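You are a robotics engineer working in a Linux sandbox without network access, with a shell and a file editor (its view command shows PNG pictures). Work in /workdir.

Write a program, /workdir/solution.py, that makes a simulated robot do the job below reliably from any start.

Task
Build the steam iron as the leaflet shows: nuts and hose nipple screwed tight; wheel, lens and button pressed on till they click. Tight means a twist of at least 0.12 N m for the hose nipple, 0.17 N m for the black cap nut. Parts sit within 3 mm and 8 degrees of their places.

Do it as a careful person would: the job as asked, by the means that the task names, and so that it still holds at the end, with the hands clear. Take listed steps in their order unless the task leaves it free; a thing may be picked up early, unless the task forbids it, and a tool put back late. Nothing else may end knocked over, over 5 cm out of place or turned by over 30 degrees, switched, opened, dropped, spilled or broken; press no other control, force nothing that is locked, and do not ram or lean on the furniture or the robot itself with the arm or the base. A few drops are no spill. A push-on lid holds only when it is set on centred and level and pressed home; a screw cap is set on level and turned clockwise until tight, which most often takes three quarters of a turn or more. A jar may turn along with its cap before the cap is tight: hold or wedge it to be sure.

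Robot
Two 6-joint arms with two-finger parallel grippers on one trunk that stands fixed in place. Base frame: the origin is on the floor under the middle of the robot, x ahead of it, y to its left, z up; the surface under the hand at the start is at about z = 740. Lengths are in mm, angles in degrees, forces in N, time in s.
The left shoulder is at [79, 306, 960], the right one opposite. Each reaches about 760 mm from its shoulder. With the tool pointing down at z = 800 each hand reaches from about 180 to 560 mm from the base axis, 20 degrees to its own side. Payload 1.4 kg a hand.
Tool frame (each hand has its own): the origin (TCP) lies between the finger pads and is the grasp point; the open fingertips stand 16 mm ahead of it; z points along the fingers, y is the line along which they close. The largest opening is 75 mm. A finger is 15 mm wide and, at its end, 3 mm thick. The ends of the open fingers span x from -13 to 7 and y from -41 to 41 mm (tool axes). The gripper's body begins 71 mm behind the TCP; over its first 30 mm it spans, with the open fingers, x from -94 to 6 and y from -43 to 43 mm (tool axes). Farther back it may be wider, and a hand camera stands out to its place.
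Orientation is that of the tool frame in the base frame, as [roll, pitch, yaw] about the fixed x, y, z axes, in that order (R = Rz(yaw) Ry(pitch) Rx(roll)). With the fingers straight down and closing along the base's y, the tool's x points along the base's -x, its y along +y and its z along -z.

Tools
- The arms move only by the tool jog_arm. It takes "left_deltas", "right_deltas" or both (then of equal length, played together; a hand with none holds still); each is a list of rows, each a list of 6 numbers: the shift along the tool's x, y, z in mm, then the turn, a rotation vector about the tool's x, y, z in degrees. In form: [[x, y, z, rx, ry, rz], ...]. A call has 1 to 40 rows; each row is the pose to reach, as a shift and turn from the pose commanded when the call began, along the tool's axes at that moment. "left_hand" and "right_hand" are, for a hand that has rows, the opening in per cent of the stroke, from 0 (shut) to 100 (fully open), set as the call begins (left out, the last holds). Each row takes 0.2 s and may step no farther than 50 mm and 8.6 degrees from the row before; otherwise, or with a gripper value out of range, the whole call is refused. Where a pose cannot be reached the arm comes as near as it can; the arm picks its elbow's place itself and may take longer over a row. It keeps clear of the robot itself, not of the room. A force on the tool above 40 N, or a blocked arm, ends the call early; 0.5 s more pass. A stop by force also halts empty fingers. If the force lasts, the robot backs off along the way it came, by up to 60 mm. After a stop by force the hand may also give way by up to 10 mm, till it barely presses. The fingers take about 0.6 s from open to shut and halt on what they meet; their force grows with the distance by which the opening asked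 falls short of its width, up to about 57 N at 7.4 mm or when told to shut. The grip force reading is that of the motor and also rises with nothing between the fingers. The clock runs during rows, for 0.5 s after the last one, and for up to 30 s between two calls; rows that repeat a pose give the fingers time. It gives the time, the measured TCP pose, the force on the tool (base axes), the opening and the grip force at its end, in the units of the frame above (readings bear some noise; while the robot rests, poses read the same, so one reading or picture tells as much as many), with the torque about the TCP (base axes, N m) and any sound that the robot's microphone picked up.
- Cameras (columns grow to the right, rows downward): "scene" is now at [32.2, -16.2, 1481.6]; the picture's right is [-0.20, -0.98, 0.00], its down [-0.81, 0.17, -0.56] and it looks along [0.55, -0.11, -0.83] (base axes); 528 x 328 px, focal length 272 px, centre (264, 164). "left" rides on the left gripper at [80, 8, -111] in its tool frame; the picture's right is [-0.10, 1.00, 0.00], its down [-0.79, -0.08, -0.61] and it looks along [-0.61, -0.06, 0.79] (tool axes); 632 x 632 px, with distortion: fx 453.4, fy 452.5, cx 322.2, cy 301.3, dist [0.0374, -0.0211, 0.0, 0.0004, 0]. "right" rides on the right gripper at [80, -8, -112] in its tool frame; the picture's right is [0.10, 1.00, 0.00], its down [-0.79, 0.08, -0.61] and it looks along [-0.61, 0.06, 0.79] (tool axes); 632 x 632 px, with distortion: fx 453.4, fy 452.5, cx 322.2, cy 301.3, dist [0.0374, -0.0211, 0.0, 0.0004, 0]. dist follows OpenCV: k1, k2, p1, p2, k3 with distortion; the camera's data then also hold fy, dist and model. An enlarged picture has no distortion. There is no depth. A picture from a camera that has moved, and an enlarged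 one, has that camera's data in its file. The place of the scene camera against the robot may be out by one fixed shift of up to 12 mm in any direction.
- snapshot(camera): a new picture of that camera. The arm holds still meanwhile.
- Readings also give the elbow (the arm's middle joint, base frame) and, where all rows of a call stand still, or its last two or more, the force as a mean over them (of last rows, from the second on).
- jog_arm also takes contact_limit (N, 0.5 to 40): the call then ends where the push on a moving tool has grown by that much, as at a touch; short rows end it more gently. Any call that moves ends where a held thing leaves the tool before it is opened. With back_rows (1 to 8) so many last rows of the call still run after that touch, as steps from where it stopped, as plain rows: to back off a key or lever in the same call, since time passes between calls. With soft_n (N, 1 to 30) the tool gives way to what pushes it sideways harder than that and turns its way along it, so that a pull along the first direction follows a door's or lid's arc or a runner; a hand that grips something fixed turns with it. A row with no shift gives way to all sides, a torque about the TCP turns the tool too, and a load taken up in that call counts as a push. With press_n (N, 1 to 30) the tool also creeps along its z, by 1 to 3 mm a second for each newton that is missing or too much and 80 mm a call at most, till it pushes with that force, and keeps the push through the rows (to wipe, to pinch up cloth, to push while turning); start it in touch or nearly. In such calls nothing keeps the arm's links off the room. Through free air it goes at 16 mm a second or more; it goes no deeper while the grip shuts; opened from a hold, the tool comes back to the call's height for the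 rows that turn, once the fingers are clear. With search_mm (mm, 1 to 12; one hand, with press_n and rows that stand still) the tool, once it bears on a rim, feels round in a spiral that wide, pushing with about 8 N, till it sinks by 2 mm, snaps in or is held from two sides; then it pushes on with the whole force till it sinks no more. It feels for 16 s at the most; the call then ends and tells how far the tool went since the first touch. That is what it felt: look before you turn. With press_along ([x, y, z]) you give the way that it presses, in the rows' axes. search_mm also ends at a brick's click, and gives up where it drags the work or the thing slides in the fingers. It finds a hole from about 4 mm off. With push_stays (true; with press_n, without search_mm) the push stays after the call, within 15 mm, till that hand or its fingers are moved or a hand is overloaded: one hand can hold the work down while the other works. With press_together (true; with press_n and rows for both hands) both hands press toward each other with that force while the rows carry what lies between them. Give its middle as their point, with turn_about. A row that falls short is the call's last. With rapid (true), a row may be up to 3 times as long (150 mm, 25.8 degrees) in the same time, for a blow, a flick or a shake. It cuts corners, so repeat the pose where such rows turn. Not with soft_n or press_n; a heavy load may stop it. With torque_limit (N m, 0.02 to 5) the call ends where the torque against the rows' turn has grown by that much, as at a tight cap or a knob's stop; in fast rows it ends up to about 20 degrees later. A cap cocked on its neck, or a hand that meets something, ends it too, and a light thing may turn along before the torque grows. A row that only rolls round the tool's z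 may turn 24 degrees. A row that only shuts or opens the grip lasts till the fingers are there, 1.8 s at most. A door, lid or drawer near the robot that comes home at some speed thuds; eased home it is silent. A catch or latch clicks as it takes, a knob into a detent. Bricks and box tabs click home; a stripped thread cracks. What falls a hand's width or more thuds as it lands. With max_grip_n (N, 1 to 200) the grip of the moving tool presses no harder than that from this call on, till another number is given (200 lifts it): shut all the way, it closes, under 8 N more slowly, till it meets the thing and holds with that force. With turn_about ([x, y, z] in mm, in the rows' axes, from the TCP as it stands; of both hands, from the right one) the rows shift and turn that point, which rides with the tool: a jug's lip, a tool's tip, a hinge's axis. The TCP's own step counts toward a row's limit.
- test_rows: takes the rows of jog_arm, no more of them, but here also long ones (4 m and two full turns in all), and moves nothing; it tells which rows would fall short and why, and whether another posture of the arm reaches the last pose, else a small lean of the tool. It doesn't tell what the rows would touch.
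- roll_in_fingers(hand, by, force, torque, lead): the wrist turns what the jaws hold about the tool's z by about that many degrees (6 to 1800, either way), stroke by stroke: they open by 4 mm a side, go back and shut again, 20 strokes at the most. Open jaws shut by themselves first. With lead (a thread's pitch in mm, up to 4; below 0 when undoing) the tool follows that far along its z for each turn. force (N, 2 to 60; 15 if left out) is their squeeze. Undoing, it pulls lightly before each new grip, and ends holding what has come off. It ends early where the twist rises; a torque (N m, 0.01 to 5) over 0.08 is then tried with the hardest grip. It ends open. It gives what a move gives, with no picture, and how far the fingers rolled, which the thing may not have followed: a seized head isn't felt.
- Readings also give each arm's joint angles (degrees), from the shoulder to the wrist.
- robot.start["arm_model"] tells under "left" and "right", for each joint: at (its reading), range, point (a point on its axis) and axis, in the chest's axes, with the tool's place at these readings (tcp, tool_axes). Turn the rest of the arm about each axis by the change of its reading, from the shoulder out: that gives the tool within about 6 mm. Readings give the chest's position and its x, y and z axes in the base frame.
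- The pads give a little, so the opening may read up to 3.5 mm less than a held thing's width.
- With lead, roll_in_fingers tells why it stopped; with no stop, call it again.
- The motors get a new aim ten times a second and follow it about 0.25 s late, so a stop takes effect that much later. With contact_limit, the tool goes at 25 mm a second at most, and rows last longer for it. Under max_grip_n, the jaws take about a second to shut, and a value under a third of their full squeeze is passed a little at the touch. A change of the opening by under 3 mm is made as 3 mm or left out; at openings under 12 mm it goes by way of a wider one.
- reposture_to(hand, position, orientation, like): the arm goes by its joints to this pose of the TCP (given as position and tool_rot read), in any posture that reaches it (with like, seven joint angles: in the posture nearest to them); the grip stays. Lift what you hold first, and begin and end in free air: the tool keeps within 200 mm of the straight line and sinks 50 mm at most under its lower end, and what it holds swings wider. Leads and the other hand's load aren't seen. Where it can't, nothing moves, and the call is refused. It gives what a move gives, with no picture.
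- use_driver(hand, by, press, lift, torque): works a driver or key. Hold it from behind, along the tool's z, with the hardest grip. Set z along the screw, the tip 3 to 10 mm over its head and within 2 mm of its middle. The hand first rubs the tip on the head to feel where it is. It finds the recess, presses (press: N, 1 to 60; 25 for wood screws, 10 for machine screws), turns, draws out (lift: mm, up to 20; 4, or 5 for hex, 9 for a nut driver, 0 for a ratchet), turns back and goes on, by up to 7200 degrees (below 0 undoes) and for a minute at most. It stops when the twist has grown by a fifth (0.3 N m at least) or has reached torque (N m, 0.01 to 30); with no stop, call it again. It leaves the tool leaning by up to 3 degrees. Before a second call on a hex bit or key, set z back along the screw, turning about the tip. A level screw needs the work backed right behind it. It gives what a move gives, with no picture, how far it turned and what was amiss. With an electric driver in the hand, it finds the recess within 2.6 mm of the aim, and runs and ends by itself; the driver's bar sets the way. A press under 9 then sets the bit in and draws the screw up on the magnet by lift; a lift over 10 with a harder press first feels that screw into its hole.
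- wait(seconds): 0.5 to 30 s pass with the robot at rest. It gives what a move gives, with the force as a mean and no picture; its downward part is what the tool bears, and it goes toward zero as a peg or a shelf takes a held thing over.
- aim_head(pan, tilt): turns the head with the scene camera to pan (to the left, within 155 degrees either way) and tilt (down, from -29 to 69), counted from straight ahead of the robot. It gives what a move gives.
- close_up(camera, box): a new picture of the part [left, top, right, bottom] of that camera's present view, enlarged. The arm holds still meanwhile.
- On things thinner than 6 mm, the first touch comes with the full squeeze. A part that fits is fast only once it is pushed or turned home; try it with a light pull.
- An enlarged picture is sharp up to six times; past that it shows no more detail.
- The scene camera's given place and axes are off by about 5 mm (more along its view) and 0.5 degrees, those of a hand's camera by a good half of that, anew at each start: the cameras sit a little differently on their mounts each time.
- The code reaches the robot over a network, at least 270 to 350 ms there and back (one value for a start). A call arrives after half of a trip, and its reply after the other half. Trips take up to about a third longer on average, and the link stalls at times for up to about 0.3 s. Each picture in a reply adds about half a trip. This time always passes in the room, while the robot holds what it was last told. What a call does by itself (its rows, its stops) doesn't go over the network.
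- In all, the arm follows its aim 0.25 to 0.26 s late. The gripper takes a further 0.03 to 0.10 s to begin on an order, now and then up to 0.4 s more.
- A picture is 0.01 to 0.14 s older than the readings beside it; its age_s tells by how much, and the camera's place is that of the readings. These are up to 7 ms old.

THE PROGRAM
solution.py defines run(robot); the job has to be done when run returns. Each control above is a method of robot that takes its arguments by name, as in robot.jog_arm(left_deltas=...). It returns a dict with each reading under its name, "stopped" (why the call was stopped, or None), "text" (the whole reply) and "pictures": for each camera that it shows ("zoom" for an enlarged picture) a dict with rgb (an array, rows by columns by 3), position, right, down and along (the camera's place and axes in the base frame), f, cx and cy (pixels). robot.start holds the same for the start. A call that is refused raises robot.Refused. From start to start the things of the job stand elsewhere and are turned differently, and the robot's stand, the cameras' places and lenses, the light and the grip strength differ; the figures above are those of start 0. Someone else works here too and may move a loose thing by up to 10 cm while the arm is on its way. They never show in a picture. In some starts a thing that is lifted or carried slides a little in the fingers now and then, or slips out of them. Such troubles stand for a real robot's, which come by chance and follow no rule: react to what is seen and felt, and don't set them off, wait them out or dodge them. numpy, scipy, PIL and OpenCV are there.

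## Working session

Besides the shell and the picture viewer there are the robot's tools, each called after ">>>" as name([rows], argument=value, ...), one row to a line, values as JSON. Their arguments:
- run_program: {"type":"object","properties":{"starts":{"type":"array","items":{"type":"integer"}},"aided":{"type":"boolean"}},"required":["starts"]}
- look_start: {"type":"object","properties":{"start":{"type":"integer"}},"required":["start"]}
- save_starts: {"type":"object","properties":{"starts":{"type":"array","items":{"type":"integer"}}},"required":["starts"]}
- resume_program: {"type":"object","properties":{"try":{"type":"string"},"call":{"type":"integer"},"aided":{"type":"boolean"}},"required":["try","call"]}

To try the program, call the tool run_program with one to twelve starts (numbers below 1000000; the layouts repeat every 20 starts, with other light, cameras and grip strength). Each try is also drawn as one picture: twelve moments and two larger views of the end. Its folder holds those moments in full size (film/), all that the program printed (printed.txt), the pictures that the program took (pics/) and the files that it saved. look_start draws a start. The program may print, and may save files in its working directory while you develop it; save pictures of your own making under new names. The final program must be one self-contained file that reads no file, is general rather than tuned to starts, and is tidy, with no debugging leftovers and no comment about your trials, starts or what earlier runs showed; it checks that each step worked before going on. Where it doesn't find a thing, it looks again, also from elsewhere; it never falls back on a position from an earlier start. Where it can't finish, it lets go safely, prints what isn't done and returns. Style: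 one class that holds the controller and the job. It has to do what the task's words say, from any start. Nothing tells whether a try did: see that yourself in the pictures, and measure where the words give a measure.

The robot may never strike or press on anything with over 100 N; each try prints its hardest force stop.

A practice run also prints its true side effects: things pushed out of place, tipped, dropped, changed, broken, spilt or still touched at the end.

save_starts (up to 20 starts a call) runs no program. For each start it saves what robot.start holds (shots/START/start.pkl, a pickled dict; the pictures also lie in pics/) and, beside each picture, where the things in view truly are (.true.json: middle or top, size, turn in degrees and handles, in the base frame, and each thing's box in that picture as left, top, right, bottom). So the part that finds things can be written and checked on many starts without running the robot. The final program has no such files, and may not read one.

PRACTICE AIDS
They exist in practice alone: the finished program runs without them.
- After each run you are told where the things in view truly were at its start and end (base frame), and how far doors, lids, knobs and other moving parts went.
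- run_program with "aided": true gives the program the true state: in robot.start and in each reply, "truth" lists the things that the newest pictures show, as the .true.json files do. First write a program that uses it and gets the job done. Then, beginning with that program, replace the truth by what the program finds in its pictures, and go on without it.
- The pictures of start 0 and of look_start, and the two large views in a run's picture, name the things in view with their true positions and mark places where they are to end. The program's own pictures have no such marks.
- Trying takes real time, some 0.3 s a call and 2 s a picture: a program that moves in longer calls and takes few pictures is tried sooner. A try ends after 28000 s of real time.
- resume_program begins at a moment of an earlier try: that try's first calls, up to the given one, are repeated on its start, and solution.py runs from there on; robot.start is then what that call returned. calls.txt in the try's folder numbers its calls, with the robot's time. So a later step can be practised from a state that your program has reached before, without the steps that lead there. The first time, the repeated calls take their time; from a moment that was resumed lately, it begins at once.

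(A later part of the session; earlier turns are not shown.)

```bash
cd /workdir; sed -n 1,620p src/h_robot.py
```

```text
# ----------------------------------------------------------------------------- the controller and the job

CLEAR = STUD_TOP + 20
# How far a part that would hide the iron is held to the side while the iron is sought.
ASIDE = {'cover': 95, 'handle': 45}
# Where a part is aimed, from its seat, in one trial after the other, and how much of the earlier misses is made up for.
TRIALS = ((0, 0, 0), (0, 0, 0.6), (0, 0, 0), (0, 0, 0.9), (0.8, 0, 0.3), (-0.4, 0.7, 0.3), (-0.4, -0.7, 0.3))
# The force in N that takes a part home, by the way that its step ends.
PUSH = {'snap': 25, 'push': 18, 'screw': 4}
# For each joint: how far it trails its command, how far it hangs off it, and its play against the motor.
FRICTION = np.radians([[0.62, 0], [1.3, -0.22], [0.87, -0.19], [0.84, 0], [0.85, 0], [0.77, 0]])
PLAY = np.radians([0.18, 0.03, 0.03, 0.1, 0.11, 0.07])
# With the elbow below this angle the arm follows its command less well.
STRETCHED = np.radians(42)
# The weight of the heavier parts in N, and how far each joint gives under a N mm.
WEIGHT = {'element': 1.4, 'plate': 1.9, 'cover': 2.7, 'handle': 0.6}
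GIVE = 1e-3 / np.array([80, 80, 80, 10, 10, 10])
# The most that friction in the wrist adds to the reading of a twist, in N m.
WRIST_DRAG = 0.17
# The readings' error: a pose that holds only nearby, offsets of the joints, and a shift of the whole arm.
NEARBY = spread(1.2, 1.2, 1.2, 0.35, 0.35, 0.35)
ERROR = block_diag(NEARBY, np.radians(1.6) ** 2 * np.eye(6), np.diag([100.0, 100.0, 9.0]))


class IronBuilder:
    def __init__(self, robot):
        self.robot, self.reading = robot, robot.start
        self.command = {hand: self.read(hand) for hand in SIDE}
        self.angles = {hand: joints(hand, self.read(hand)) for hand in SIDE}
        self.error, self.error_doubt = {}, {}
        self.doubt_readings()
        self.friction = {hand: FRICTION.copy() for hand in SIDE}
        self.friction_doubt = {hand: np.tile(np.radians(0.18) ** 2 * np.eye(2), (6, 1, 1)) for hand in SIDE}
        self.frames, self.shapes, self.doubts = {}, {}, {}
        self.fixtures, self.views = [(ROBOT, np.eye(4))], {}
        self.edge = self.top = self.bare = self.station = None
        self.parked, self.watching, self.unladen, self.hold = set(), set(), {}, None
        self.disturbed, self.trouble_at = set(), np.array([400.0, 0.0, TABLE])
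        self.done, self.snapped, self.let_go_at = 0, False, 0.0
        self.way, self.failed = (), []

    # ------------------------------------------------------------------------- the arms

    def call(self, tool, **arguments):
        reply = getattr(self.robot, tool)(**arguments)
        self.snapped |= re.search('heard:.*(snap|click)', reply['text']) is not None
        if 'left_position' in reply:
            self.reading = reply
            for hand in SIDE:
                motors = joints(hand, self.read(hand))
                self.angles[hand] = self.angles[hand].clip(motors - PLAY, motors + PLAY)
        return reply

    def read(self, hand):
        R = Rotation.from_euler('xyz', self.reading[hand + '_tool_rot'], degrees=True)
        return pose(self.reading[hand + '_position'], R.as_matrix())

    def width(self, hand):
        return self.reading[hand + '_gripper_width']

    def doubt_readings(self):
        for hand in SIDE:
            self.error[hand], self.error_doubt[hand] = np.zeros(len(ERROR)), ERROR.copy()

    def tool(self, hand, error=None):
        """Where the tool truly is, as far as the readings' error is known."""
        error = self.error[hand] if error is None else error
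        return pose(error[12:]) @ nudged(forward(hand, self.angles[hand] + error[6:12]), error[:6])

    def aim(self, hand, T):
        """What the joints read when the tool is truly at T."""
        error, T = self.error[hand], np.array(T)
        T[..., :3, 3] -= error[:3] + error[12:]
        T[..., :3, :3] = Rotation.from_rotvec(-error[3:6]).as_matrix() @ T[..., :3, :3]
        return joints(hand, T) - error[6:12]

    def effort(self, hand, T):
        return strain(self.aim(hand, T))

    def sag(self, hand, angles):
        """How far the joints give under what the hand holds."""
        return sum(WEIGHT.get(kind_of(name), 0) * slopes(lambda q: forward(hand, q) @ self.frames[name][1], angles)[2]
                   for name in self.carried(hand)) * GIVE

    def resync(self, hand):
        """Makes the command known again after a call that chose its own end."""
        angles = self.angles[hand] + self.friction[hand][:, 1] + self.sag(hand, self.angles[hand])
        T = forward(hand, angles.clip(JOINT_LOW - 0.05, JOINT_HIGH + 0.05))
        self.command[hand] = self.read(hand)
        with contextlib.suppress(self.robot.Refused):
            self.call('reposture_to', hand=hand, position=T[:3, 3].tolist(),
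                      orientation=Rotation.from_matrix(T[:3, :3]).as_euler('xyz', degrees=True).tolist())
            self.command[hand] = T

    def jog(self, hand, poses, opening=None, **options):
        """Commands these poses, a row each, and gives the last reply."""
        rows, last = [], self.command[hand]
        for T in poses:
            change = gap(last, T)
            rows += [nudged(last, share * change) for share in np.linspace(0, 1, int(span(change) / 48) + 2)[1:]]
            last = T
        if opening is not None:
            options[hand + '_hand'] = float(np.clip(opening / 0.75, 0, 100))
        for first in range(0, len(rows), 40):
            twists = [pose_twist(inverse(self.command[hand]) @ T) for T in rows[first:first + 40]]
            options[hand + '_deltas'] = [np.r_[t[:3], np.degrees(t[3:])].round(3).tolist() for t in twists]
            reply = self.call('jog_arm', **options)
            self.command[hand] = rows[first + len(twists) - 1]
            if 'out of reach' in reply['text']:
                reply = dict(reply, stopped='out of reach')
            if reply['stopped']:
                self.resync(hand)
                break
        self.parked.discard(hand)
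        self.watching.discard(hand)
        return reply

    def drive(self, hand, goals, opening=None, learn=True, **options):
        """Takes the joints through their goals, leading each by its friction band."""
        band, hang = self.friction[hand].T
        start = self.angles[hand]
        reached, sense, commands = start, np.zeros(6), []
        for goal in goals:
            driven = np.abs(goal - reached) > np.where((goal - reached) * sense > 0, 0, np.radians(0.12))
            self.angles[hand] = np.where(driven & ((goal - reached) * sense < 0), reached, self.angles[hand])
            sense = np.where(driven, np.sign(goal - reached), sense)
            reached = np.where(driven, goal, reached)
            commands.append(forward(hand, reached + sense * band + hang + self.sag(hand, reached)))
        reply = self.jog(hand, commands + commands[-1:], opening, **options)
        if learn and not reply['stopped'] and reached[2] > STRETCHED:
            lag = joints(hand, self.command[hand]) - self.angles[hand] - self.sag(hand, reached)
            earlier = goals[-4] if len(goals) > 3 else start
            for k in np.flatnonzero(np.abs(reached - earlier) > np.radians(0.5)):
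                sight, doubt = np.array([sense[k], 1.0]), self.friction_doubt[hand][k]
                variance = sight @ doubt @ sight + np.radians(0.2) ** 2
                gain, bound = doubt @ sight / variance, 2 * np.sqrt(variance)
                self.friction[hand][k] += gain * np.clip(lag[k] - sight @ self.friction[hand][k], -bound, bound)
                doubt += np.diag(np.radians([0.02, 0.04]) ** 2) - np.outer(gain, sight @ doubt)
        return reply

    def follow(self, hand, *legs, speed=42.0, last=1.5, opening=None, **options):
        """Runs along legs of true poses and slows down between them."""
        goals = []
        for leg in legs:
            goals += paced(hand, bounded(self.aim(hand, leg)), speed, last if leg is legs[-1] else 8.0)
        reply = self.drive(hand, goals, opening, **options)
        if reply['stopped']:
            raise RuntimeError('the %s arm was stopped: %s' % (hand, reply['stopped']))
        return reply

    def move(self, hand, goal, **options):
        return self.follow(hand, line(self.tool(hand), goal), **options)

    def miss(self, hand, goal, point, long=False, swinging=False):
        """The weighted error of a point that rides with the tool, and how the joints change it.

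        With swinging, it is the error that is left once the shoulder has taken the point to the goal's height.
        """
        J = slopes(lambda angles: forward(hand, angles) @ pose(point), self.angles[hand])
        if swinging:
            J[:2] -= np.outer(J[:2, 1] / J[2, 1], J[2])
        J *= np.array([1, 1, 0.15 if swinging else 0.45, 20, 20, 48 if long else 4])[:, None]
        return J @ (self.aim(hand, goal) - self.angles[hand]), J

    def settle(self, hand, goal, tolerance, *measure):
        """Corrects what friction left over, with those joints that do it best; those that keep short are led farther."""
        short = lag = np.zeros(6)
        for _ in range(5):
            miss, J = self.miss(hand, goal, *measure)
            if np.linalg.norm(miss) < tolerance:
                return
            scatter = (J ** 2).sum(0) * np.radians([0.1, 0.18, 0.25, 0.18, 0.13, 0.14]) ** 2
            ways = []
            for chosen in map(np.array, list(itertools.product((False, True), repeat=6))[1:]):
                step, part = np.zeros(6), J[:, chosen]
                step[chosen] = np.linalg.solve(part.T @ part + 300 * np.eye(chosen.sum()), miss @ part)
                step = (self.angles[hand] + step).clip(JOINT_LOW - 0.03, JOINT_HIGH + 0.03) - self.angles[hand]
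                ways.append((((miss - J @ step) ** 2).sum() + 0.6 * scatter[chosen].sum() + 300 * step @ step, step))
            step = min(ways, key=lambda way: way[0])[1]
            run_up = np.sign(step) * np.maximum(np.abs(step), np.radians(0.55))
            shares = (0.6, 0.3, 0) if np.allclose(run_up, step) else (1, 1, 0.6, 0.3, 0)
            end = self.angles[hand] + step + short * (short * step > 0)
            self.drive(hand, [end - share * run_up for share in shares])
            earlier, lag = lag, (end - self.angles[hand]).clip(-0.02, 0.02)
            trust = 1.0 if end[2] < STRETCHED else 0.6 * (lag * earlier > 0)
            short, lag = np.where(step, trust * lag, short), np.where(step, lag, earlier)

    def carried(self, hand):
        return [name for name in self.shapes if self.frames[name][0] == hand]

    def aloft(self, hand, T, height, fits=lambda T: True):
        """T raised to a height, and drawn in as far as it takes for the arm to reach it and for it to fit."""
        T = lifted(T, max(height - T[2, 3], 0))
        inward = pose(-4 * unit((T[:3, 3] - arm_base(hand)) * [1, 1, 0]))
        for _ in range(60):
            if self.aim(hand, T)[2] > JOINT_LOW[2] and fits(T):
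                break
            T = inward @ T
        return T

    def route(self, hand, goal):
        """The legs of a way up, over everything, past the leaflet and down to the goal."""
        bulk = np.vstack([gripper_shape(75)['skin']]
                         + [apply(self.frames[name][1], self.shapes[name]['skin']) for name in self.carried(hand)])
        tall = solid_world([body for body in self.fixtures if body[0] is LEAFLET] or [(ROBOT, np.eye(4))])['solids']
        start = self.tool(hand)
        height = TABLE + CLEAR - min((bulk @ T[2, :3]).min() for T in (start, goal))
        up, down = ([self.aloft(hand, T, z) for z in np.linspace(T[2, 3], max(height, T[2, 3]), 20)]
                    for T in (start, goal))
        over = [self.aloft(hand, forward(hand, q), height, lambda T: distance(tall, apply(T, bulk), 15) >= 15)
                for q in np.linspace(joints(hand, up[-1]), joints(hand, down[-1]), 40)]
        over = up[-1:] + over + down[-1:]
        return [leg for leg in (up, over, down[::-1]) if leg is over or span(gap(leg[0], leg[-1])) > 1]

    def travel(self, hand, goal, opening=None):
        self.park(OTHER[hand])
        self.follow(hand, *self.route(hand, goal), opening=opening)
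        self.renew_nearby(hand)

    def renew_nearby(self, hand):
        """Drops that part of the readings' error which held only where the hand was."""
        self.error[hand][:6] = self.error_doubt[hand][:6] = self.error_doubt[hand][:, :6] = 0
        self.error_doubt[hand][:6, :6] = NEARBY

    def park(self, hand):
        """Takes an arm out of the other's way and out of the head camera's view; what it holds stays over the table."""
        if hand in self.parked:
            return
        place = np.array([130, 590 * SIDE[hand], 950])
        if self.carried(hand):
            places = spots((self.edge[0, 3] + 110,), np.arange(520, 100, -20) * SIDE[hand], 950)
            place = next((point for point in places if lies_on(self.top, point + circle(90, 0, 8))), places[-1])
        self.follow(hand, *self.route(hand, self.aloft(hand, tool_pose(place, bearing(hand, place)), 0)), last=8.0)
        self.parked.add(hand)

    def rise(self, hand, height):
        T = self.tool(hand)
        self.follow(hand, [self.aloft(hand, T, z) for z in np.linspace(T[2, 3], height, 20)], speed=25.0, last=5.0)

    def push(self, hand, force, **options):
        """Pushes straight down, till the soft arm has built up the force or the part has clicked."""
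        for _ in range(1 if options else 4):
            reply = self.call('jog_arm', press_n=force, press_along=(-self.read(hand)[2, :3]).tolist(), **options,
                              **{hand + '_deltas': [[0] * 6] * 10})
            self.log('push', force, reply[hand + '_ft_force'], self.read(hand)[2, 3], self.snapped)  #dev
            if reply['stopped'] or self.snapped or reply[hand + '_ft_force'][2] > force - 3:
                break
        self.resync(hand)

    def set_fingers(self, hand, opening):
        self.jog(hand, [self.command[hand]], opening)

    def relax(self, hand):
        """Stops pushing."""
        self.drive(hand, [self.angles[hand]])

    def open_fingers(self, hand, opening):
        if hand in self.unladen:
            self.friction[hand], self.friction_doubt[hand] = self.unladen.pop(hand)
        self.relax(hand)
        self.set_fingers(hand, opening)

    # ------------------------------------------------------------------------- the eyes

    def where(self, name):
        return world_pose(self.frames, name)

    def add(self, name, parent, T, doubt):
        self.frames[name], self.shapes[name], self.doubts[name] = (parent, T), SHAPES[kind_of(name)], doubt

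    def forget(self, name):
        del self.frames[name], self.shapes[name], self.doubts[name]
        self.disturbed.discard(name)

    def loose(self):
        return [name for name in self.shapes if self.frames[name][0] is None and name != IRON]

    def assembly(self):
        return [name for name in self.shapes if IRON in lineage(self.frames, name)]
< truncated lines 282-395 >
...[hand] - doubts[hand]) @ gain.T
            for _ in range(3):
                error += gain @ pose_twist(inverse(self.tool(hand)) @ frames[hand][1])
            self.doubts.update({name: left + self.drift(name)
                                for name, left in doubts.items() if name not in {*SIDE, *aside}})
        return share > 0.43

    def find(self, hand, wanted, spot=None, zoom=3.0):
        """Looks, and if need be looks closer; it is a setback if the wanted bodies are not found."""
        last = wanted[-1]
        closer = apply(self.where(last), self.shapes[last]['skin'].mean(0)), 1.8 if kind_of(last) in LONG else 3.0
        if not (self.look(hand, wanted, spot, zoom) or spot is None and self.look(hand, wanted, *closer)):
            raise RuntimeError('the %s is not seen where it was' % ' or the '.join(map(kind_of, wanted)))

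    def viewpoints(self, hand, point, distance, tilts, aside=0):
        """The tool poses that point at a point from a distance, or so far aside of it, the easiest first."""
        tools = np.array([tool_pose(point, yaw, tilt) @ pose((aside, 0, -distance))
                          for yaw in np.radians(range(0, 360, 10)) for tilt in np.radians(tilts)])
        efforts, world = self.effort(hand, tools) + np.abs(self.aim(hand, tools)[:, 4:]).sum(1) / 4, self.world()
        return [tools[k] for k in np.argsort(efforts)
                if np.isfinite(efforts[k]) and clearance(gripper_shape(75), tools[k], world, 30) >= 30]

    def call_witness(self, hand):
        """Has the other hand watch the iron from the side, while this one works over it."""
        other = OTHER[hand]
        centre, gripper = apply(self.where(IRON), (0, 0, STEPS[self.done][2] - 20)), gripper_shape(75)
        busy = solid_world([(gripper, self.tool(hand)), (WORKROOM, self.where(IRON))])
        head_ray = unit((centre - self.where('scene camera')[:3, 3])[:2])

        def cost(T):
            eye = apply(T, self.frames[other + ' camera'][1][:3, 3])
            back = inverse(self.tool(hand))
            hidden = blocked(gripper, apply(back, eye), apply(back, [centre]), 10)
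            return self.effort(other, T) + 2 * abs(T[:2, 2] @ head_ray) + 2 * T[2, 2] ** 2 + 5 * hidden[0]

        tools = [T for distance in (240, 290) for T in self.viewpoints(other, centre, distance, (40, 52))
                 if (T[1, 3] - centre[1]) * SIDE[other] > 100 and clearance(gripper, T, busy, 45) >= 45]
        if tools and other not in self.watching:
            self.log('witness', min(tools, key=cost)[:3, 2:].T, np.degrees(self.aim(other, min(tools, key=cost))))  #dev
            self.follow(other, *self.route(other, min(tools, key=cost)), opening=75)
            self.renew_nearby(other)
            if self.look(other, [IRON], centre, 1.8):
                self.watching.add(other)

    def head_map(self):
        """A map of the table within the arms' reach, from enlarged head pictures."""
        for hand in SIDE:
            self.park(hand)
        self.call('aim_head', pan=0, tilt=58)
        head, size = camera_pose(self.snapshot('scene')), self.views['scene']['size']
        self.frames['scene camera'], self.doubts['scene camera'] = (None, head), spread(7, 7, 7, 0.5, 0.5, 0.5)
        uv = project(self.views['scene'], head, spots((190, 850), (-680, 680), TRAY_FLOOR))[0]
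        low, high, tile = uv.min(0).clip(0), uv.max(0).clip(None, size), size / 4
        counts = np.ceil((high - low) / (tile - 3)).astype(int)
        corners = itertools.product(*(np.linspace(a, b, n) for a, b, n in zip(low, high - tile, counts)))
        return table_map([self.close_up('scene', corner, tile) for corner in corners], head)

    def survey(self):
        """Finds the table's edge, the trays, the leaflet, the iron and the parts that are still loose."""
        view, camera = self.head_map()
        colours = colour_maps(view['image'])
        bench = max(blobs(colours['ground'] > 0.5, 9, 0), key=cv2.contourArea)
        free = cv2.fillConvexPoly(np.zeros(view['image'].shape[:2], np.uint8), cv2.convexHull(bench), 1)
        self.edge = near_edge(bench)
        self.fixtures = [(ROBOT, np.eye(4))] + [(TRAY, T) for T in find_trays(colours, camera[:3, 3])]
        paper = (np.maximum(colours['white'], colours['steel']) > 0.5) & (free > 0)
        for outline in sorted((b for b in blobs(paper, 15, 8000) if b[:, 1].min() < 100), key=len)[-1:]:
            self.fixtures.append((LEAFLET, near_edge(outline)))
            beyond = apply(inverse(near_edge(outline)), map_points(*outline.T[::-1]))[:, 0] > -4
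            cv2.fillConvexPoly(free, cv2.convexHull(outline[beyond]), 0)
        before = [(kind_of(name), self.where(name)[:2, 3]) for name in self.loose() if name not in self.disturbed]
        first, self.top = IRON not in self.shapes, free.copy()
        for name in self.loose():
            self.forget(name)
        if not self.find_iron(view, camera) and not any(self.find_iron(*other) for other in self.hand_maps()):
            raise RuntimeError('the iron was not found')
        for name in self.assembly():
            paint(free, view, camera, self.where(name), self.shapes[name], 0)
        for kind in SWATCHES:
            names = [name for name in names_of(kind) if name not in self.shapes]
            z = TRAY_FLOOR + RIB_HEIGHT * (kind == 'washer')
            guesses = likely_poses(view, camera, colours, kind, z, free > 0, len(names) + 2) if names else []
            found = sorted((refined(view, camera, kind, T, score, {}) for score, T in guesses),
                           key=lambda found: -found[0])
            self.log('survey', kind, [(round(float(score), 2), T[:2, 3].round().tolist()) for score, T in found]) if names else 0  #dev
            for name, (score, T) in zip(names, found):
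                if score > 0.3:
                    paint(free, view, camera, T, SHAPES[kind], 0)
                    self.add_loose(name, T, camera[:3, 3])
        self.disturbed = {name for name in self.loose() if not first and not any(
            kind == kind_of(name) and np.linalg.norm(place - self.where(name)[:2, 3]) < 10 for kind, place in before)}
        self.bare = cv2.blur(np.where(free, colours['ground'], 1) * self.top, (15, 15)) > 0.4

    def find_iron(self, view, camera):
        """Seeks the iron on a map, by its large parts and where it stood last; tells whether it was found."""
        fitted = {name: self.frames[name][1] for name in self.assembly() if name != IRON}
        marks = {kind_of(name): T for name, T in fitted.items() if kind_of(name) in ('cover', 'handle')}
        guesses, colours = [(0.6, self.where(IRON))] if IRON in self.shapes else [], colour_maps(view['image'])
        for kind, place in (marks or {IRON: np.eye(4)}).items():
            found = likely_poses(view, camera, colours, kind, TABLE + place[2, 3], self.top > 0, 4)
            guesses += [(0.6 if fitted else score, lifted(T, -place[2, 3])) for score, T in found]
        found = [refined(view, camera, IRON, T, score, fitted) for score, T in guesses]
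        self.log('survey iron', [(round(float(score), 2), T[:2, 3].round().tolist(), round(np.degrees(yaw_of(T)))) for score, T in found])  #dev
        score, T = max(found, key=lambda found: found[0], default=(0, None))
        if score < (0.25 if fitted else 0.44):
            return False
        self.add(IRON, None, T, spread(3, 3, 0.1, 0.05, 0.05, 2))
        return True

    def add_loose(self, name, T, eye):
        """Takes note of a part that was seen from eye as if it stood in a tray."""
        tray, on_rib = self.tray_under(T[:3, 3]), kind_of(name) == 'washer'
        if tray is None:
            T, on_rib = pose((T[:3, 3] - eye) * (TABLE - T[2, 3]) / (T[2, 3] - eye[2])) @ T, False
        if on_rib:
            self.fixtures.append((RIB, level(T[:3, 3], yaw_of(tray))))
        self.add(name, None, T, spread(3, 3, 4 if on_rib else 0.1, 0.05, 0.05, 2 * (kind_of(name) in LONG)))

    def hand_maps(self):
        """Maps of the table from a hand: over the place of the last trouble, the iron, the middle and the trays."""
        iron = [self.where(name)[:3, 3] for name in self.assembly()[:1]]
        trays = [T[:3, 3] for shape, T in self.fixtures if shape is TRAY]
        for place in [self.trouble_at, *iron, apply(self.edge, (230, 0, 0)), *trays]:
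            hand = self.approach(np.r_[place[:2], TABLE], 200)
            if hand:
                self.snapshot(hand)
                self.frames[hand] = (None, self.tool(hand))
                picture = self.close_up(hand, np.zeros(2), self.views[hand]['size'])
                view, camera = table_map([picture], self.where(hand + ' camera'))
                seen = view['seen'].astype(np.uint8)
                paint(seen, view, camera, self.tool(hand), dict(hulls=gripper_shape(75, 0.08)['hulls'][:8]), 0)
                yield dict(view, seen=seen > 0), camera

    def approach(self, point, distance, without=()):
        """Gives the hand that does it with most ease a free view of a point; gives that hand, or None."""
        ways, world = [], self.world(without)
        for hand, extra in itertools.product([hand for hand in SIDE if not self.carried(hand)], (0, 50, 110)):
            away = distance + extra
            for T in self.viewpoints(hand, point, away, (-13, 0, 13, 24, 35), away / 2 - 24)[:60]:
                eye = apply(T, self.frames[hand + ' camera'][1][:3, 3])
                hidden = blocked(world, eye, point + circle(10, 6, 6), 0).mean()
                slant = max(unit(eye - point)[2] ** -2, 1.25)
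                cost = self.effort(hand, T) + extra / 40 + 2 * (hand in self.parked) + 12 * hidden + 4 * slant
                ways.append((cost, hand, T))
        if ways:
            _, hand, T = min(ways, key=lambda way: way[0])
            self.travel(hand, T, 75)
            return hand
        return None

    def search(self, name):
        """Seeks a part that may lie anywhere and anyhow, by its colours, and tells whether it was found."""
        kind, world, refuted = kind_of(name), self.world(), []
        for view, camera in itertools.chain([self.head_map()], self.hand_maps()):
            colours, eye, found = colour_maps(view['image']), camera[:3, 3], []
            evidence = np.max([colours[tint] for tint in tints_of(kind)], 0) * self.top * view['seen']
            known = np.ones(evidence.shape, np.float32)
            for other in self.shapes:
                if tints_of(kind) & tints_of(kind_of(other)):
                    paint(known, view, camera, self.where(other), self.shapes[other], 0.2)
            for shape, T in self.fixtures:
                if shape is LEAFLET:
                    paint(known, view, camera, T, shape, 0)
            evidence = (evidence * cv2.erode(known, np.ones((9, 9), np.uint8))).astype(np.float32)
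            for pixel in peaks(evidence, radius_of(SHAPES[kind]), 8):
                target = map_points(pixel[1], pixel[0])
                floor = support_along(world, eye, np.r_[target[:2], self.floor(target)])
                guesses = covering_poses(view, camera, evidence, kind, pixel, floor)
                found.append((guesses[0][0] - np.linalg.norm((target - self.trouble_at)[:2]) / 2000, guesses))
            self.log('search', name, [(round(float(score), 2), guesses[0][1][:3, 3].round().tolist()) for score, guesses in found])  #dev
            for score, guesses in sorted(found, key=lambda found: -found[0])[:4]:
                place = apply(guesses[0][1], middle_of(SHAPES[kind]))
                if score > 0.08 and sum(np.linalg.norm(place - other) < 25 for other in refuted) < 2:
                    if self.examine(name, [guess[1:] for guess in guesses[:60]]):
                        return True
                    refuted.append(place)
        return False

    def examine(self, name, guesses):
        """Looks at a loose part from nearby, finds which of the guessed poses it has, and tells whether it is there."""
        kind, shape = kind_of(name), SHAPES[kind_of(name)]
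        self.add(name, None, guesses[0][0], resting_doubt(*guesses[0]))
        self.disturbed.discard(name)
        centre, zoom = apply(guesses[0][0], middle_of(shape)), 1.5 if kind in LONG else 2.5
        hand = self.approach(centre, 45 + radius_of(shape), [name])
        if hand:
            self.frames.update({arm: (None, self.tool(arm)) for arm in SIDE})
            self.snapshot(hand)
            views = [self.views[hand], self.enlarge(hand, centre, zoom), self.enlarge('scene', centre, 4)]
            prior = self.error_slopes(hand) @ self.error_doubt[hand] @ self.error_slopes(hand).T
            self.keep(hand, name, views, guesses, prior)  #dev
            shapes, sights = {**self.shapes, hand: gripper_shape(75)}, [(view, name) for view in views]
            fits = [fit({**self.frames, name: (None, T)}, shapes, sights, {hand: prior, name: resting_doubt(T, flat)},
                        [(view, [name]) for view in views]) for T, flat in guesses]
            shares, counts = np.moveaxis([support for _, support, _ in fits], 2, 0)
            scores = 0.2 + ((shares - 0.2) * counts / (np.median(counts, 0) + 15)).mean(1)
            scores += [0.04 * flat + 0.04 * (T[2, 2] > 0.85) - 0.04 * (T[2, 2] < -0.85 and kind in LONG)
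                       for T, flat in guesses]
            T, flat = fits[scores.argmax()][0][name][1], guesses[scores.argmax()][1]
            self.log('examine', name, ['%.2f:%d%s' % (scores[k], np.degrees(lean_of(fits[k][0][name][1])), 'F' * int(guesses[k][1])) for k in np.argsort(-scores)[:9]], T[:3, 2:].T)  #dev
            self.truth_of(name)  #dev
            self.add(name, None, T, resting_doubt(T, flat) / 4)
            if scores.max() > 0.53 and self.look(hand, [name], centre, zoom):
                return True
        self.forget(name)
        return False

    # ------------------------------------------------------------------------- choosing the way

    def part_for(self, index):
        """The part for a step: the one that is under way, or else the nearest of its kind, set upright if it fell."""
        kind = KINDS[index]
        for _ in range(8):
            names = [name for name in self.shapes if kind_of(name) == kind]
            begun = [name for name in names if self.frames[name][0] in SIDE or name in self.assembly()[index + 1:]]
            loose = sorted((name for name in names if self.frames[name][0] is None),
                           key=lambda name: self.where(name)[0, 3])
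            if begun:
                return begun[0]
            if not loose:
                if not self.search(min(set(names_of(kind)) - set(names))):
                    raise RuntimeError('no %s was found' % kind)
                continue
            name, T = loose[0], self.where(loose[0])
            if name in self.disturbed:
                self.trouble_at = middle = apply(T, middle_of(self.shapes[name]))
```

```bash
cd /workdir; sed -n 280,400p src/h_robot.py
```

```text
    def assembly(self):
        return [name for name in self.shapes if IRON in lineage(self.frames, name)]

    def world(self, without=()):
        """Everything that stands on the table, as one shape."""
        return solid_world(self.fixtures + [(shape, self.where(name)) for name, shape in self.shapes.items()
                                            if name not in without and self.frames[name][0] not in SIDE])

    def tray_under(self, point):
        for shape, T in self.fixtures:
            if shape is TRAY and (np.abs(apply(inverse(T), point)[:2]) < (160, 133)).all():
                return T
        return None

    def floor(self, point):
        return TABLE if self.tray_under(point) is None else TRAY_FLOOR

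    def find_mount(self, hand):
        """Places a hand's camera on its tool by the fingers that it sees."""
        picture, camera = self.robot.start['pictures'][hand], hand + ' camera'
        frames = {hand: (None, np.eye(4)), camera: (hand, inverse(self.read(hand)) @ camera_pose(picture))}
        view = make_view(picture, camera)
        self.frames.update(fit(frames, {hand: finger_outline(self.width(hand))}, [(view, hand)],
                               {camera: spread(3, 3, 3, 0.3, 0.3, 0.3)}, [(view, [hand])])[0])

    def find_mounts(self):
        for hand in SIDE:
            self.find_mount(hand)

    def snapshot(self, camera):
        picture = self.call('snapshot', camera=camera)['pictures'][camera]
        self.views[camera] = make_view(picture, camera + ' camera')
        return picture

    def enlarge(self, camera, point, zoom):
        """A close-up about a point."""
        view, size = self.views[camera], self.views[camera]['size']
        corner = (project(view, self.where(view['frame']), point)[0] - size / zoom / 2).clip(0, size - size / zoom)
        return make_view(self.close_up(camera, corner, size / zoom), view['frame'])

    def close_up(self, camera, corner, size):
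        box = np.r_[corner, corner + size].round(1).tolist()
        return self.call('close_up', camera=camera, box=box)['pictures']['zoom']

    def in_view(self, view, name):
        uv, local = project(view, self.where(view['frame']), apply(self.where(name), self.shapes[name]['skin']))
        inside = (uv > 0).all(1) & (uv < view['size']).all(1) & (local[:, 2] > 40) & (local[:, 2] < 1000)
        return inside.mean() > 0.1

    def error_slopes(self, hand):
        """How the tool moves, along its own axes, with each part of the readings' error."""
        back = self.tool(hand)[:3, :3].T
        return block_diag(back, back) @ slopes(lambda error: self.tool(hand, error), self.error[hand])

    def leeway(self, name):
        """How far a body may have been pushed, or have slid in the fingers."""
        parent, T = self.frames[name]
        if parent in SIDE:
            return carried_doubt(inverse(T), spread(3, 0.3, 3, 1, 6, 1))
        yaw = 4 * (kind_of(name) in LONG)
        return spread(1, 1, 4, 1, 1, yaw / 4) if parent else spread(6, 6, 0, 0, 0, yaw)

    def drift(self, name):
        """How far a frame may get from where it was seen, by the next look."""
        if name == 'scene camera':
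            return spread(0.6, 0.6, 0.6, 0.05, 0.05, 0.05)
        long, parent = kind_of(name) in LONG, self.frames[name][0]
        if parent is None:
            return spread(0.6, 0.6, 0, 0, 0, 0.3 * long)
        if parent == IRON:
            return spread(0.2, 0.2, 0.05, 0.03, 0.03, 0.15 * long)
        return spread(0.2, 0.2, 0.2, 0.15, 0.3, 0.15)

    def look(self, hand, wanted, spot=None, zoom=3.0):
        """Fits the hand and all that it sees to new pictures, and tells whether the wanted bodies were found.

        A spot is also seen enlarged: from the hand, from the head, and from the other hand if that is a witness.
        """
        self.frames.update({arm: (None, self.tool(arm)) for arm in SIDE})
        error, doubt, G = self.error[hand], self.error_doubt[hand], self.error_slopes(hand)
        doubt[:6, :6] += NEARBY / 12
        self.snapshot(hand)
        views, arms = [self.views[hand]], [hand]
        if spot is not None:
            arms += self.watching - {hand}
            views += [self.enlarge(arm, spot, zoom) for arm in arms] + [self.enlarge('scene', spot, 6)]
        priors = {arm: self.error_slopes(arm) @ self.error_doubt[arm] @ self.error_slopes(arm).T for arm in arms}
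        shapes = {**self.shapes, **{arm: gripper_shape(round(self.width(arm))) for arm in SIDE}}
        sights = [(view, name) for view in views for name in self.shapes
                  if self.frames[name][0] in (None, IRON, hand) and self.in_view(view, name)]
        searches = []
        for view in views:
            names = sorted((name for seen_in, name in sights if seen_in is view),
                           key=lambda name: -len(shapes[name]['skin']))
            searches += [(view, [name for name in names if self.frames[name][0] != hand])]
            searches += [(view, [name]) for name in names if view is views[0] and self.frames[name][0] != IRON
                         or self.frames[name][0] == hand and kind_of(name) in LONG]
        trusting = [(view, names) for view, names in searches if names != self.carried(hand)]
        moving = {frame for view, name in sights for frame in lineage(self.frames, name) + [view['frame']]}
        results, own = [], self.loose() + [IRON] * (wanted == [IRON])
        for shifted, sought in (((), searches), ((), trusting), (wanted, searches))[::1 if self.carried(hand) else 2]:
            free = {name: self.doubts[name] + (self.leeway(name) if name in shifted else 0)
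                    for name in sorted(moving & set(self.doubts))}
            frames, support, doubts = fit(self.frames, shapes, sights, {**priors, **free}, sought)
            shares = [share_found(frames, sights, support, name, hand + ' camera' if name in own else None)
                      for name in wanted]
            self.note(hand, frames, shapes, sights, support, shares)  #dev
            results.append((min(shares) - 0.03 * bool(shifted), frames, doubts))
            if min(shares) > 0.6:
                break
        share, frames, doubts = max(results, key=lambda result: result[0])
        if share > 0.43:
            aside = set(self.loose()) - set(wanted)
            self.frames.update({name: frame for name, frame in frames.items() if name not in aside})
            gain = doubt @ G.T @ np.linalg.inv(priors[hand])
            doubt -= gain @ (priors[hand] - doubts[hand]) @ gain.T
            for _ in range(3):
                error += gain @ pose_twist(inverse(self.tool(hand)) @ frames[hand][1])
            self.doubts.update({name: left + self.drift(name)
                                for name, left in doubts.items() if name not in {*SIDE, *aside}})
        return share > 0.43
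```

```bash
cd /workdir; sed -n 620,965p src/h_robot.py
```

```text
                self.trouble_at = middle = apply(T, middle_of(self.shapes[name]))
                floor = np.r_[middle[:2], self.floor(middle)]
                if lean_of(T) < 0.8:
                    guesses = [(lying(self.shapes[name], R, floor), flat) for R, flat in attitudes(kind, [yaw_of(T)])]
                    self.examine(name, guesses)
                else:
                    self.forget(name)
            elif lean_of(T) > np.radians(1.5) or T[2, 3] > self.floor(T[:3, 3]) + 14:
                self.set_upright(name)
            else:
                return name
        raise RuntimeError('the %s does not stand upright' % kind)

    def distrust(self, stage, kind, hand):
        """By hold: what it costs to try again what has gone wrong more than once in this step."""
        costs = np.zeros(len(holds(kind)[0]))
        for count, hold in enumerate(way[3] for way in self.failed if way[:3] == (stage, kind, hand)):
            costs += count ** 2
            costs[hold] += 2 * count
        return costs

    def takings(self, name):
        """By hand, hold and spin: the cost of gripping a part where it stands."""
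        grips, widths, costs, _ = holds(kind_of(name))
        tools = self.where(name) @ spins(kind_of(name)) @ grips[:, None]
        world, fixtures = self.world(), self.world(self.shapes)
        efforts = {hand: self.effort(hand, tools) + self.effort(hand, lifted(tools, 12)) for hand in SIDE}
        room = np.full(tools.shape[:2], np.inf)
        for k in zip(*np.nonzero(np.isfinite(np.minimum(*efforts.values())))):
            room[k] = costs[k[0]] + crowding(tools[k], opening_for(widths[k[0]], 5.5), world, TABLE)
            room[k] += crowding(tools[k], widths[k[0]], fixtures, TABLE) if np.isfinite(room[k]) else 0
        return {hand: room + efforts[hand] + self.distrust('take', kind_of(name), hand)[:, None] for hand in SIDE}

    def puttings(self, index, irons):
        """By hand, pose of the iron, hold and spin: the cost of putting a step's part on."""
        tools, costs = seatings(index)
        able = np.isfinite(costs)
        low = irons[:, None] @ tools[able]
        high = lifted(low, CLEAR - STEPS[index][1][2])
        body = (low[..., 0, :] @ np.c_[cuboid((-94, 108), (-40, 40), (-110,)), np.ones(4)].T).min(-1)
        allowed = np.where(body > 180, costs[able], np.inf)
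        result = {hand: np.full((len(irons), *costs.shape), np.inf) for hand in SIDE}
        for hand in SIDE:
            result[hand][:, able] = allowed + self.effort(hand, low) + self.effort(hand, high)
            result[hand] += self.distrust('put', KINDS[index], hand)[:, None]
        return result

    def choose_station(self):
        """The place of the iron at which the remaining steps are done with the least strain."""
        now, world = self.where(IRON), self.world(self.assembly())
        places = [self.edge @ level((x, y - self.edge[1, 3], 0), np.radians(yaw))
                  for x in range(55, 240, 20) for y in range(-240, 241, 20) for yaw in range(-180, 180, 15)]
        places = [T for T in places if apply(inverse(self.edge) @ T, SHAPES[IRON]['skin'])[:, 0].min() > -8]
        places = np.array([now] + [T for T in places if clearance(SHAPES[IRON], T, world, 15) >= 15])
        total = np.array([0] + [(8 if self.done else 2) + 0.3 * abs(wrap(yaw_of(T) - yaw_of(now))) for T in places[1:]])
        for index in range(self.done, len(STEPS)):
            kind, putting = STEPS[index][0], self.puttings(index, places)
            ways = [8 + (holds(kind)[2] + putting[hand].min(2)).min(1) for hand in SIDE]
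            for name in [name for name in self.loose() if kind_of(name) == kind][:1]:
                ways += [(taking.min(1) + putting[hand].min(2)).min(1) for hand, taking in self.takings(name).items()]
            total += np.min(ways, 0).clip(None, 60)
            if kind in TIGHT:
                total += 20 / (0.3 + np.max([(putting[hand][:, 0] < 4).sum(1) for hand in SIDE], 0))
        self.log('station cost', total[0], total.min())  #dev
        return places[total.argmin()]

    def choose_way(self, name):
        """The cost, hand, hold and spin for taking a part straight to its seat."""
        taking, putting = self.takings(name), self.puttings(self.done, self.where(IRON)[None])
        totals = {hand: taking[hand] + putting[hand][0].min(1)[:, None] for hand in SIDE}
        return min((total.min(), hand, *np.unravel_index(total.argmin(), total.shape))
                   for hand, total in totals.items())

    def free_places(self, name):
        """By place and spin: the poses in which a part can stand on the bare table or in a tray."""
        kind, shape, world = kind_of(name), self.shapes[name], self.world([name])
        places = [level((x, y, self.floor((x, y, 0))), yaw) for x in range(240, 620, 30) for y in range(-630, 631, 30)
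                  for yaw in np.radians(range(0, 360, 20) if kind in LONG else [0])]
        places = [T for T in places if lies_on(self.bare, apply(T, shape['skin'][::5]))
                  and clearance(shape, T, world, 22) >= 22
                  and apply(inverse(self.edge) @ T, shape['skin'])[:, 0].min() > 20]
        return np.reshape(places, (-1, 1, 4, 4)) @ spins(kind)

    def choose_stop(self, name, taking, putting=None):
        """The cost, hand, hold and place for setting a part down on the bare table, on its way to its seat.

        taking and putting give, by hand and hold, what the ways to this stop and from it cost at their other ends.
        """
        kind, now, places = kind_of(name), self.where(name), self.free_places(name)
        (grips, widths, costs, _), world = holds(kind), self.world([name])
        index = max(self.done, KINDS.index(kind))
        if putting is None:
            putting = {hand: cost[0].min(1) for hand, cost in self.puttings(index, self.where(IRON)[None]).items()}
        tools = places[:, None] @ grips[:, None]
        efforts = {hand: self.effort(hand, tools) + self.effort(hand, lifted(tools, 50)) for hand in SIDE}
        onward = np.min([efforts[hand] + (costs + putting[hand])[:, None] for hand in SIDE], 0)
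        best, far = (np.inf,), np.linalg.norm(places[:, 0, :2, 3] - now[:2, 3], axis=1) / 300
        for hand in SIDE:
            arrival = efforts[hand] + taking[hand][:, None]
            totals = arrival.min((1, 2)) + onward.min((1, 2)) + far
            for k in np.argsort(totals):
                if totals[k] < best[0]:
                    both = [np.unravel_index(cost[k].argmin(), cost[k].shape) for cost in (arrival, onward)]
                    hold, spin = both[0]
                    room = sum(crowding(tools[k][way], opening_for(widths[way[0]], 5.5), world, TABLE) for way in both)
                    best = min(best, (totals[k] + room, hand, hold, places[k, spin]), key=lambda way: way[0])
        return best

    def choose_release(self, name, ways):
        """The cost, hand, grip, width and pose for letting go of a part so that it stands or can be stood up next.

        ways lists the cost, hand, grip and width for each way to hold it.
        """
        kind, world, places = kind_of(name), self.world([name]), self.free_places(name).reshape(-1, 4, 4)
        far = np.linalg.norm(places[:, :2, 3] - self.where(name)[:2, 3], axis=1) / 300
        radii = np.array([np.linalg.norm((places[:, :3, 3] - arm_base(hand))[:, :2], axis=1) for hand in SIDE])
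        far += np.abs(radii - 400).min(0) / 100
        options = []
        for cost, hand, grip, width in ways:
            for T, extra, stands in releases(kind, grip, width):
                middle, tools = apply(T, middle_of(self.shapes[name])), places @ T @ grip
                again = places @ tool_pose(middle, np.arctan2(-T[1, 2], -T[0, 2]), np.radians(42)) @ pose(-PAD)
                totals = cost + extra + far + self.effort(hand, tools) + self.effort(hand, lifted(tools, 50))
                if not stands and kind not in LONG:
                    totals += np.min([self.effort(arm, again) for arm in SIDE], 0)
                options += [(totals[k], hand, grip, width, places[k] @ T, [] if stands or kind in LONG else [again[k]])
                            for k in np.argsort(totals)[:150] if np.isfinite(totals[k])]
        best = (np.inf,)
        for total, hand, grip, width, T, again in sorted(options, key=lambda option: option[0])[:4000]:
            if total < best[0]:
                floor = self.floor(T[:3, 3]) - 4
                total += sum(crowding(tool, opening_for(width, 6), world, floor) for tool in [T @ grip] + again)
                best = min(best, (total, hand, grip, width, T), key=lambda way: way[0])
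        return best

    # ------------------------------------------------------------------------- carrying

    def take(self, hand, name, hold, spin):
        """Grips a part that stands on the table or in a tray."""
        grips, widths, _, _ = holds(kind_of(name))
        self.frames[name] = (None, self.where(name) @ spins(kind_of(name))[spin])
        self.way = ('take', kind_of(name), hand, hold)
        self.grasp(hand, name, grips[hold], widths[hold])
        self.hold = hold

    def grasp(self, hand, name, grip, width):
        """Brings the tool to a pose in a loose part's frame, by sight, and shuts the fingers."""
        kind, T = kind_of(name), self.where(name) @ grip
        out = unit(UP - T[2, 1] * T[:3, 1])
        rise = ((apply(self.where(name), self.shapes[name]['skin']) - T[:3, 3]) @ out).max() + 22

        def over(T, height):
            return self.aloft(hand, pose(out * height) @ T, 0)

        def above():
            G, T = self.error_slopes(hand)[:3], self.where(name) @ grip
            margin = min(3 * np.sqrt(np.trace(G @ self.error_doubt[hand] @ G.T)), 60)
            back = over(T @ pose(-margin * UP), rise)
            room = clearance(gripper_shape(round(width) + 11), back, self.world(), 12)
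            return back if room >= 12 else over(T, rise + margin)

        self.travel(hand, above(), opening_for(width, 5.5))
        for _ in range(3):
            self.find(hand, [name], self.where(name)[:3, 3] if kind == 'washer' else None)
            if span(gap(self.tool(hand), above())) < 16:
                break
            self.move(hand, above())
        goal, floor = self.where(name) @ grip, self.floor(self.where(name)[:3, 3])
        goal = lifted(goal, max(floor - 0.5 - apply(goal, fingertips(width))[:, 2].min(), 0))
        path = [over(goal, height) for height in np.linspace(rise, 0, 12)]
        self.move(hand, path[0], speed=14.0)
        self.settle(hand, path[0], 2.5, PAD)
        self.follow(hand, path, speed=14.0)
        self.settle(hand, goal, 1.4, PAD)
        for _ in range(2):
            if 2.5 < self.tool(hand)[2, 3] - goal[2, 3] < 10:
                self.jog(hand, [lifted(self.command[hand], goal[2, 3] - self.tool(hand)[2, 3])] * 2)
        if self.tool(hand)[2, 3] > goal[2, 3] + 4:
            raise RuntimeError('the fingers did not get down to the %s' % kind)
        self.set_fingers(hand, 0)
        if not max(width - 4, 1.5) < self.width(hand) < width + 2.5:
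            raise RuntimeError('the %s was missed' % kind)
        self.hold, self.unladen[hand] = None, (self.friction[hand].copy(), self.friction_doubt[hand].copy())
        self.friction_doubt[hand][1:5, 1, 1] += np.radians(0.4) ** 2 * (kind in LONG)
        slid = (inverse(self.where(name) @ grip) @ self.tool(hand))[:3, 3] * [1, 0, 1]
        self.add(name, hand, inverse(grip @ pose(slid)), carried_doubt(grip, spread(1.5, 0.3, 1.5, 0.8, 3, 0.8)))

    def set_down(self, hand, name, place):
        """Lowers a held part to a place on the table, and lets go of it."""
        self.move(hand, self.aloft(hand, lifted(place, -2) @ inverse(self.frames[name][1]), 0), speed=6.0, learn=False)
        self.add(name, None, place, spread(6, 6, 0, 0, 0, 5 * (kind_of(name) in LONG)))
        self.open_fingers(hand, opening_for(self.width(hand), 12 if name == IRON else 6))
        self.rise(hand, apply(place, self.shapes[name]['skin'])[:, 2].max() + 40)

    def stop_over(self, hand, name, place):
        """Carries a held part to a place on the table."""
        self.travel(hand, lifted(place, 35) @ inverse(self.frames[name][1]))
        self.look(hand, [name])
        self.settle(hand, lifted(place, 35) @ inverse(self.frames[name][1]), 4.0, PAD)
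        self.set_down(hand, name, place)
        if self.hold is None:
            self.disturbed.add(name)
        else:
            self.find(hand, [name])

    def set_upright(self, name):
        """Picks up a part that has fallen or is hemmed in, and sets it down as nearly upright as the gripper allows."""
        kind, T, world, ways = kind_of(name), self.where(name), self.world([name]), []
        floor, whole = self.floor(T[:3, 3]), self.world()
        for grip, width, cost in zip(*clutches(kind)):
            tool = T @ grip
            if tool[2, 2] < -0.55 and abs(tool[2, 1]) < (0.6 if kind in LONG else 0.14):
                rise = max(floor - 0.5 - apply(tool, fingertips(width))[:, 2].min(), 0)
                tool = lifted(tool, rise)
                efforts = {hand: self.effort(hand, tool) + self.effort(hand, lifted(tool, 25)) for hand in SIDE}
                if min(efforts.values()) < np.inf and (rise < 5 or kind == 'washer'):
                    cost += crowding(tool, opening_for(width, 5.5), whole, floor - 2)
                    cost += crowding(tool, width, world, floor - 2) if np.isfinite(cost) else 0
                    cost += rise / 3 + 8 * tool[2, 1] ** 2 + (np.pi - lean_of(tool)) ** 2
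                    cost += np.linalg.norm(grip[:2, 3]) / 25 * (kind in LONG)
                    ways += [(cost + efforts[hand], hand, inverse(T) @ tool, width)
                             for hand in SIDE if cost + efforts[hand] < np.inf]
        way = self.choose_release(name, sorted(ways, key=lambda way: way[0])[:120])
        self.log('upright', name, len(ways), *way[:2], *([np.degrees(np.pi - lean_of(T @ way[2])), np.degrees(lean_of(way[4])), way[4][:3, 3]] if len(way) > 1 else []))  #dev
        if not np.isfinite(way[0]):
            raise RuntimeError('the %s cannot be picked up where it lies' % kind)
        _, hand, grip, width, place = way
        self.grasp(hand, name, grip, width)
        self.stop_over(hand, name, place)

    def relay(self, name, limit=np.inf, putting=None):
        """Moves a loose part to a better place on the table if that costs less than limit; tells whether it did."""
        taking = self.takings(name)
        way = self.choose_stop(name, {hand: taking[hand].min(1) for hand in SIDE}, putting)
        self.log('stop', *way[:3], way[-1][:2, 3] if len(way) > 1 else '')  #dev
        if way[0] < limit:
            _, hand, hold, place = way
            self.take(hand, name, hold, taking[hand][hold].argmin())
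            self.stop_over(hand, name, place)
        return way[0] < limit

    def fetch(self):
        """Takes up the part for this step, by way of a stop on the table if it is hemmed in or the arms are spared."""
        for stops in range(4):
            name = self.part_for(self.done)
            cost, hand, hold, spin = self.choose_way(name)
            self.log('way', name, cost, hand, hold, spin)  #dev
            if cost < 9 or stops > 1 and np.isfinite(cost) or stops == 3:
                break
            if not self.relay(name, cost - 4):
                if np.isfinite(cost):
                    break
                self.set_upright(name)
        if not np.isfinite(cost):
            raise RuntimeError('the %s cannot be brought to its seat' % kind_of(name))
        self.take(hand, name, hold, spin)

    def rake(self, hand, name):
        """Draws a part that stands too far off nearer, in the loop of the element."""
        hook, inward = self.part_for(0), bearing(hand, self.where(name)[:3, 3]) + np.pi
        if not np.isfinite(self.takings(hook)[hand][RAKE, 0]):
            costs = np.where(np.arange(len(holds('element')[0])) == RAKE, 0, np.inf)
            if not self.relay(hook, putting={arm: costs if arm == hand else costs + np.inf for arm in SIDE}):
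                raise RuntimeError('there is no room to take the element as a rake')
        self.take(hand, hook, RAKE, 0)
        world = self.world([name])

        def loop_at(shift, pitch, height=6.0):
            loop = level(self.where(name)[:3, 3] + shift + UP * height, inward)
            T = loop @ pose(R=turn(1, -np.radians(pitch))) @ pose((-LOOP_X, 0, 0))
            lift = next((z for z in range(0, 10, 2) if clearance(self.shapes[hook], lifted(T, z), world, 0) >= 0), 10)
            return lifted(T, lift) @ inverse(self.frames[hook][1])

        draws = [turn(2, inward + angle)[:, 0] * length
                 for angle in np.radians(range(-30, 31, 10)) for length in range(10, 81, 4)]
        now = self.where(name)
        draws = [draw for draw in draws if all(clearance(self.shapes[name], pose(share * draw) @ now, world, 2) >= 2
                                               for share in np.linspace(0.1, 1, 10))]
        draw = min(draws, key=lambda draw: np.linalg.norm(now[:3, 3] + draw - arm_base(hand)), default=None)
        if draw is None:
            raise RuntimeError('there is no room to draw the %s nearer' % kind_of(name))
        short = 4 * turn(2, inward)[:, 0]
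        pitch = next((pitch for pitch in (10, 8, 6, 4) if self.aim(hand, loop_at(short, pitch))[2] > STRETCHED), 2)
        self.log('rake', self.where(name)[:3, 3], draw, pitch, [(p, round(np.degrees(self.aim(hand, loop_at(short, p))[2])), round(apply(loop_at(short, p) @ self.frames[hook][1], (-68, 0, 4))[2] - TABLE)) for p in (2, 4, 6, 8, 10)], round(apply(loop_at(draw + LOOP_SLACK * unit(draw), 12) @ self.frames[hook][1], (-68, 0, 4))[2] - TABLE))  #dev
        self.travel(hand, loop_at(short, pitch, 75))
        for height in (75, 58):
            self.settle(hand, loop_at(short, pitch, height), 2.5, apply(self.frames[hook][1], (LOOP_X, 0, 0)))
            self.find(hand, [name, hook], self.where(name)[:3, 3] + UP * 30, 1.8)
        for height in (58, 27):
            self.move(hand, loop_at(short, pitch, height), speed=8.0)
            self.settle(hand, loop_at(short, pitch, height), 2.0, apply(self.frames[hook][1], (LOOP_X, 0, 0)))
        self.move(hand, loop_at(short, pitch), speed=5.0, learn=False)
        self.move(hand, loop_at(draw + LOOP_SLACK * unit(draw), 12), speed=5.0, learn=False)
        self.move(hand, loop_at(draw, 12), speed=5.0, learn=False)
        self.move(hand, loop_at(draw, 12, 65), speed=8.0)
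        self.add(name, None, pose(draw) @ self.where(name), spread(6, 6, 0, 0, 0, 0))
        self.find(hand, [name], self.where(name)[:3, 3] + UP * 30, 1.8)
        self.put_aside()

    def gather(self):
        """Brings the thermostat within easy reach, while the element is still at hand as a rake."""
        name = self.part_for(KINDS.index('thermostat'))
        for _ in range(4):
            place = self.where(name)[:3, 3]
            hand = min(SIDE, key=lambda hand: np.linalg.norm(place - arm_base(hand)))
            if np.linalg.norm((place - arm_base(hand))[:2]) < 675:
                return
            self.travel(hand, self.aloft(hand, tool_pose(place, bearing(hand, place), np.radians(35)), TABLE + 110), 30)
            self.find(hand, [name])
            if not self.relay(name):
                self.rake(hand, name)

    def shift_iron(self):
        """Takes the iron by a stud to where it is built best, in as many goes as the arms need."""
        goal, (grips, _, _, firm) = self.choose_station(), holds(IRON)
        for _ in range(5):
            now = self.where(IRON)
            if span(gap(now, goal)) < 18:
                return
            taking, world, ways = self.takings(IRON), self.world(self.assembly()), [(np.inf,)]
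            swing = wrap(yaw_of(goal) - yaw_of(now))
            turnings = (swing, swing - np.copysign(2 * np.pi, swing))
            for share, turning in itertools.product((1, 0.75, 0.5, 0.3), turnings):
                path = np.array([level(now[:3, 3] + s * (goal - now)[:3, 3], yaw_of(now) + s * turning)
                                 for s in np.linspace(0, share, 25)])
                if clearance(SHAPES[IRON], path[-1], world, 8) < 8:
                    continue
                for lift, hand in itertools.product((3, 30, 75), SIDE):
                    if min(clearance(SHAPES[IRON], lifted(T, max(lift - 15, 0)), world, 8) for T in path[2:]) >= 8:
                        costs = taking[hand][:, 0] + self.effort(hand, lifted(path, lift)[:, None] @ grips).max(0)
                        costs[(firm & (self.done < 7)) != (lift > 3)] = np.inf
                        cost = costs.min() + 14 * (1 - share) + abs(turning) + lift / 25
                        ways.append((cost, hand, costs.argmin(), lift, path))
            way = min(ways, key=lambda way: way[0])
            self.log('shift', *way[:4])  #dev
            if not np.isfinite(way[0]):
                return
            _, hand, hold, lift, path = way
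            self.take(hand, IRON, hold, 0)
            tools = lifted(path @ grips[hold], lift)
            self.move(hand, tools[0], speed=14.0)
            self.settle(hand, tools[0], 4.0, PAD)
            self.follow(hand, tools, speed=25.0 if lift > 3 else 10.0)
            self.set_down(hand, IRON, path[-1])
            if not self.look(hand, [IRON]):
                self.survey()
```

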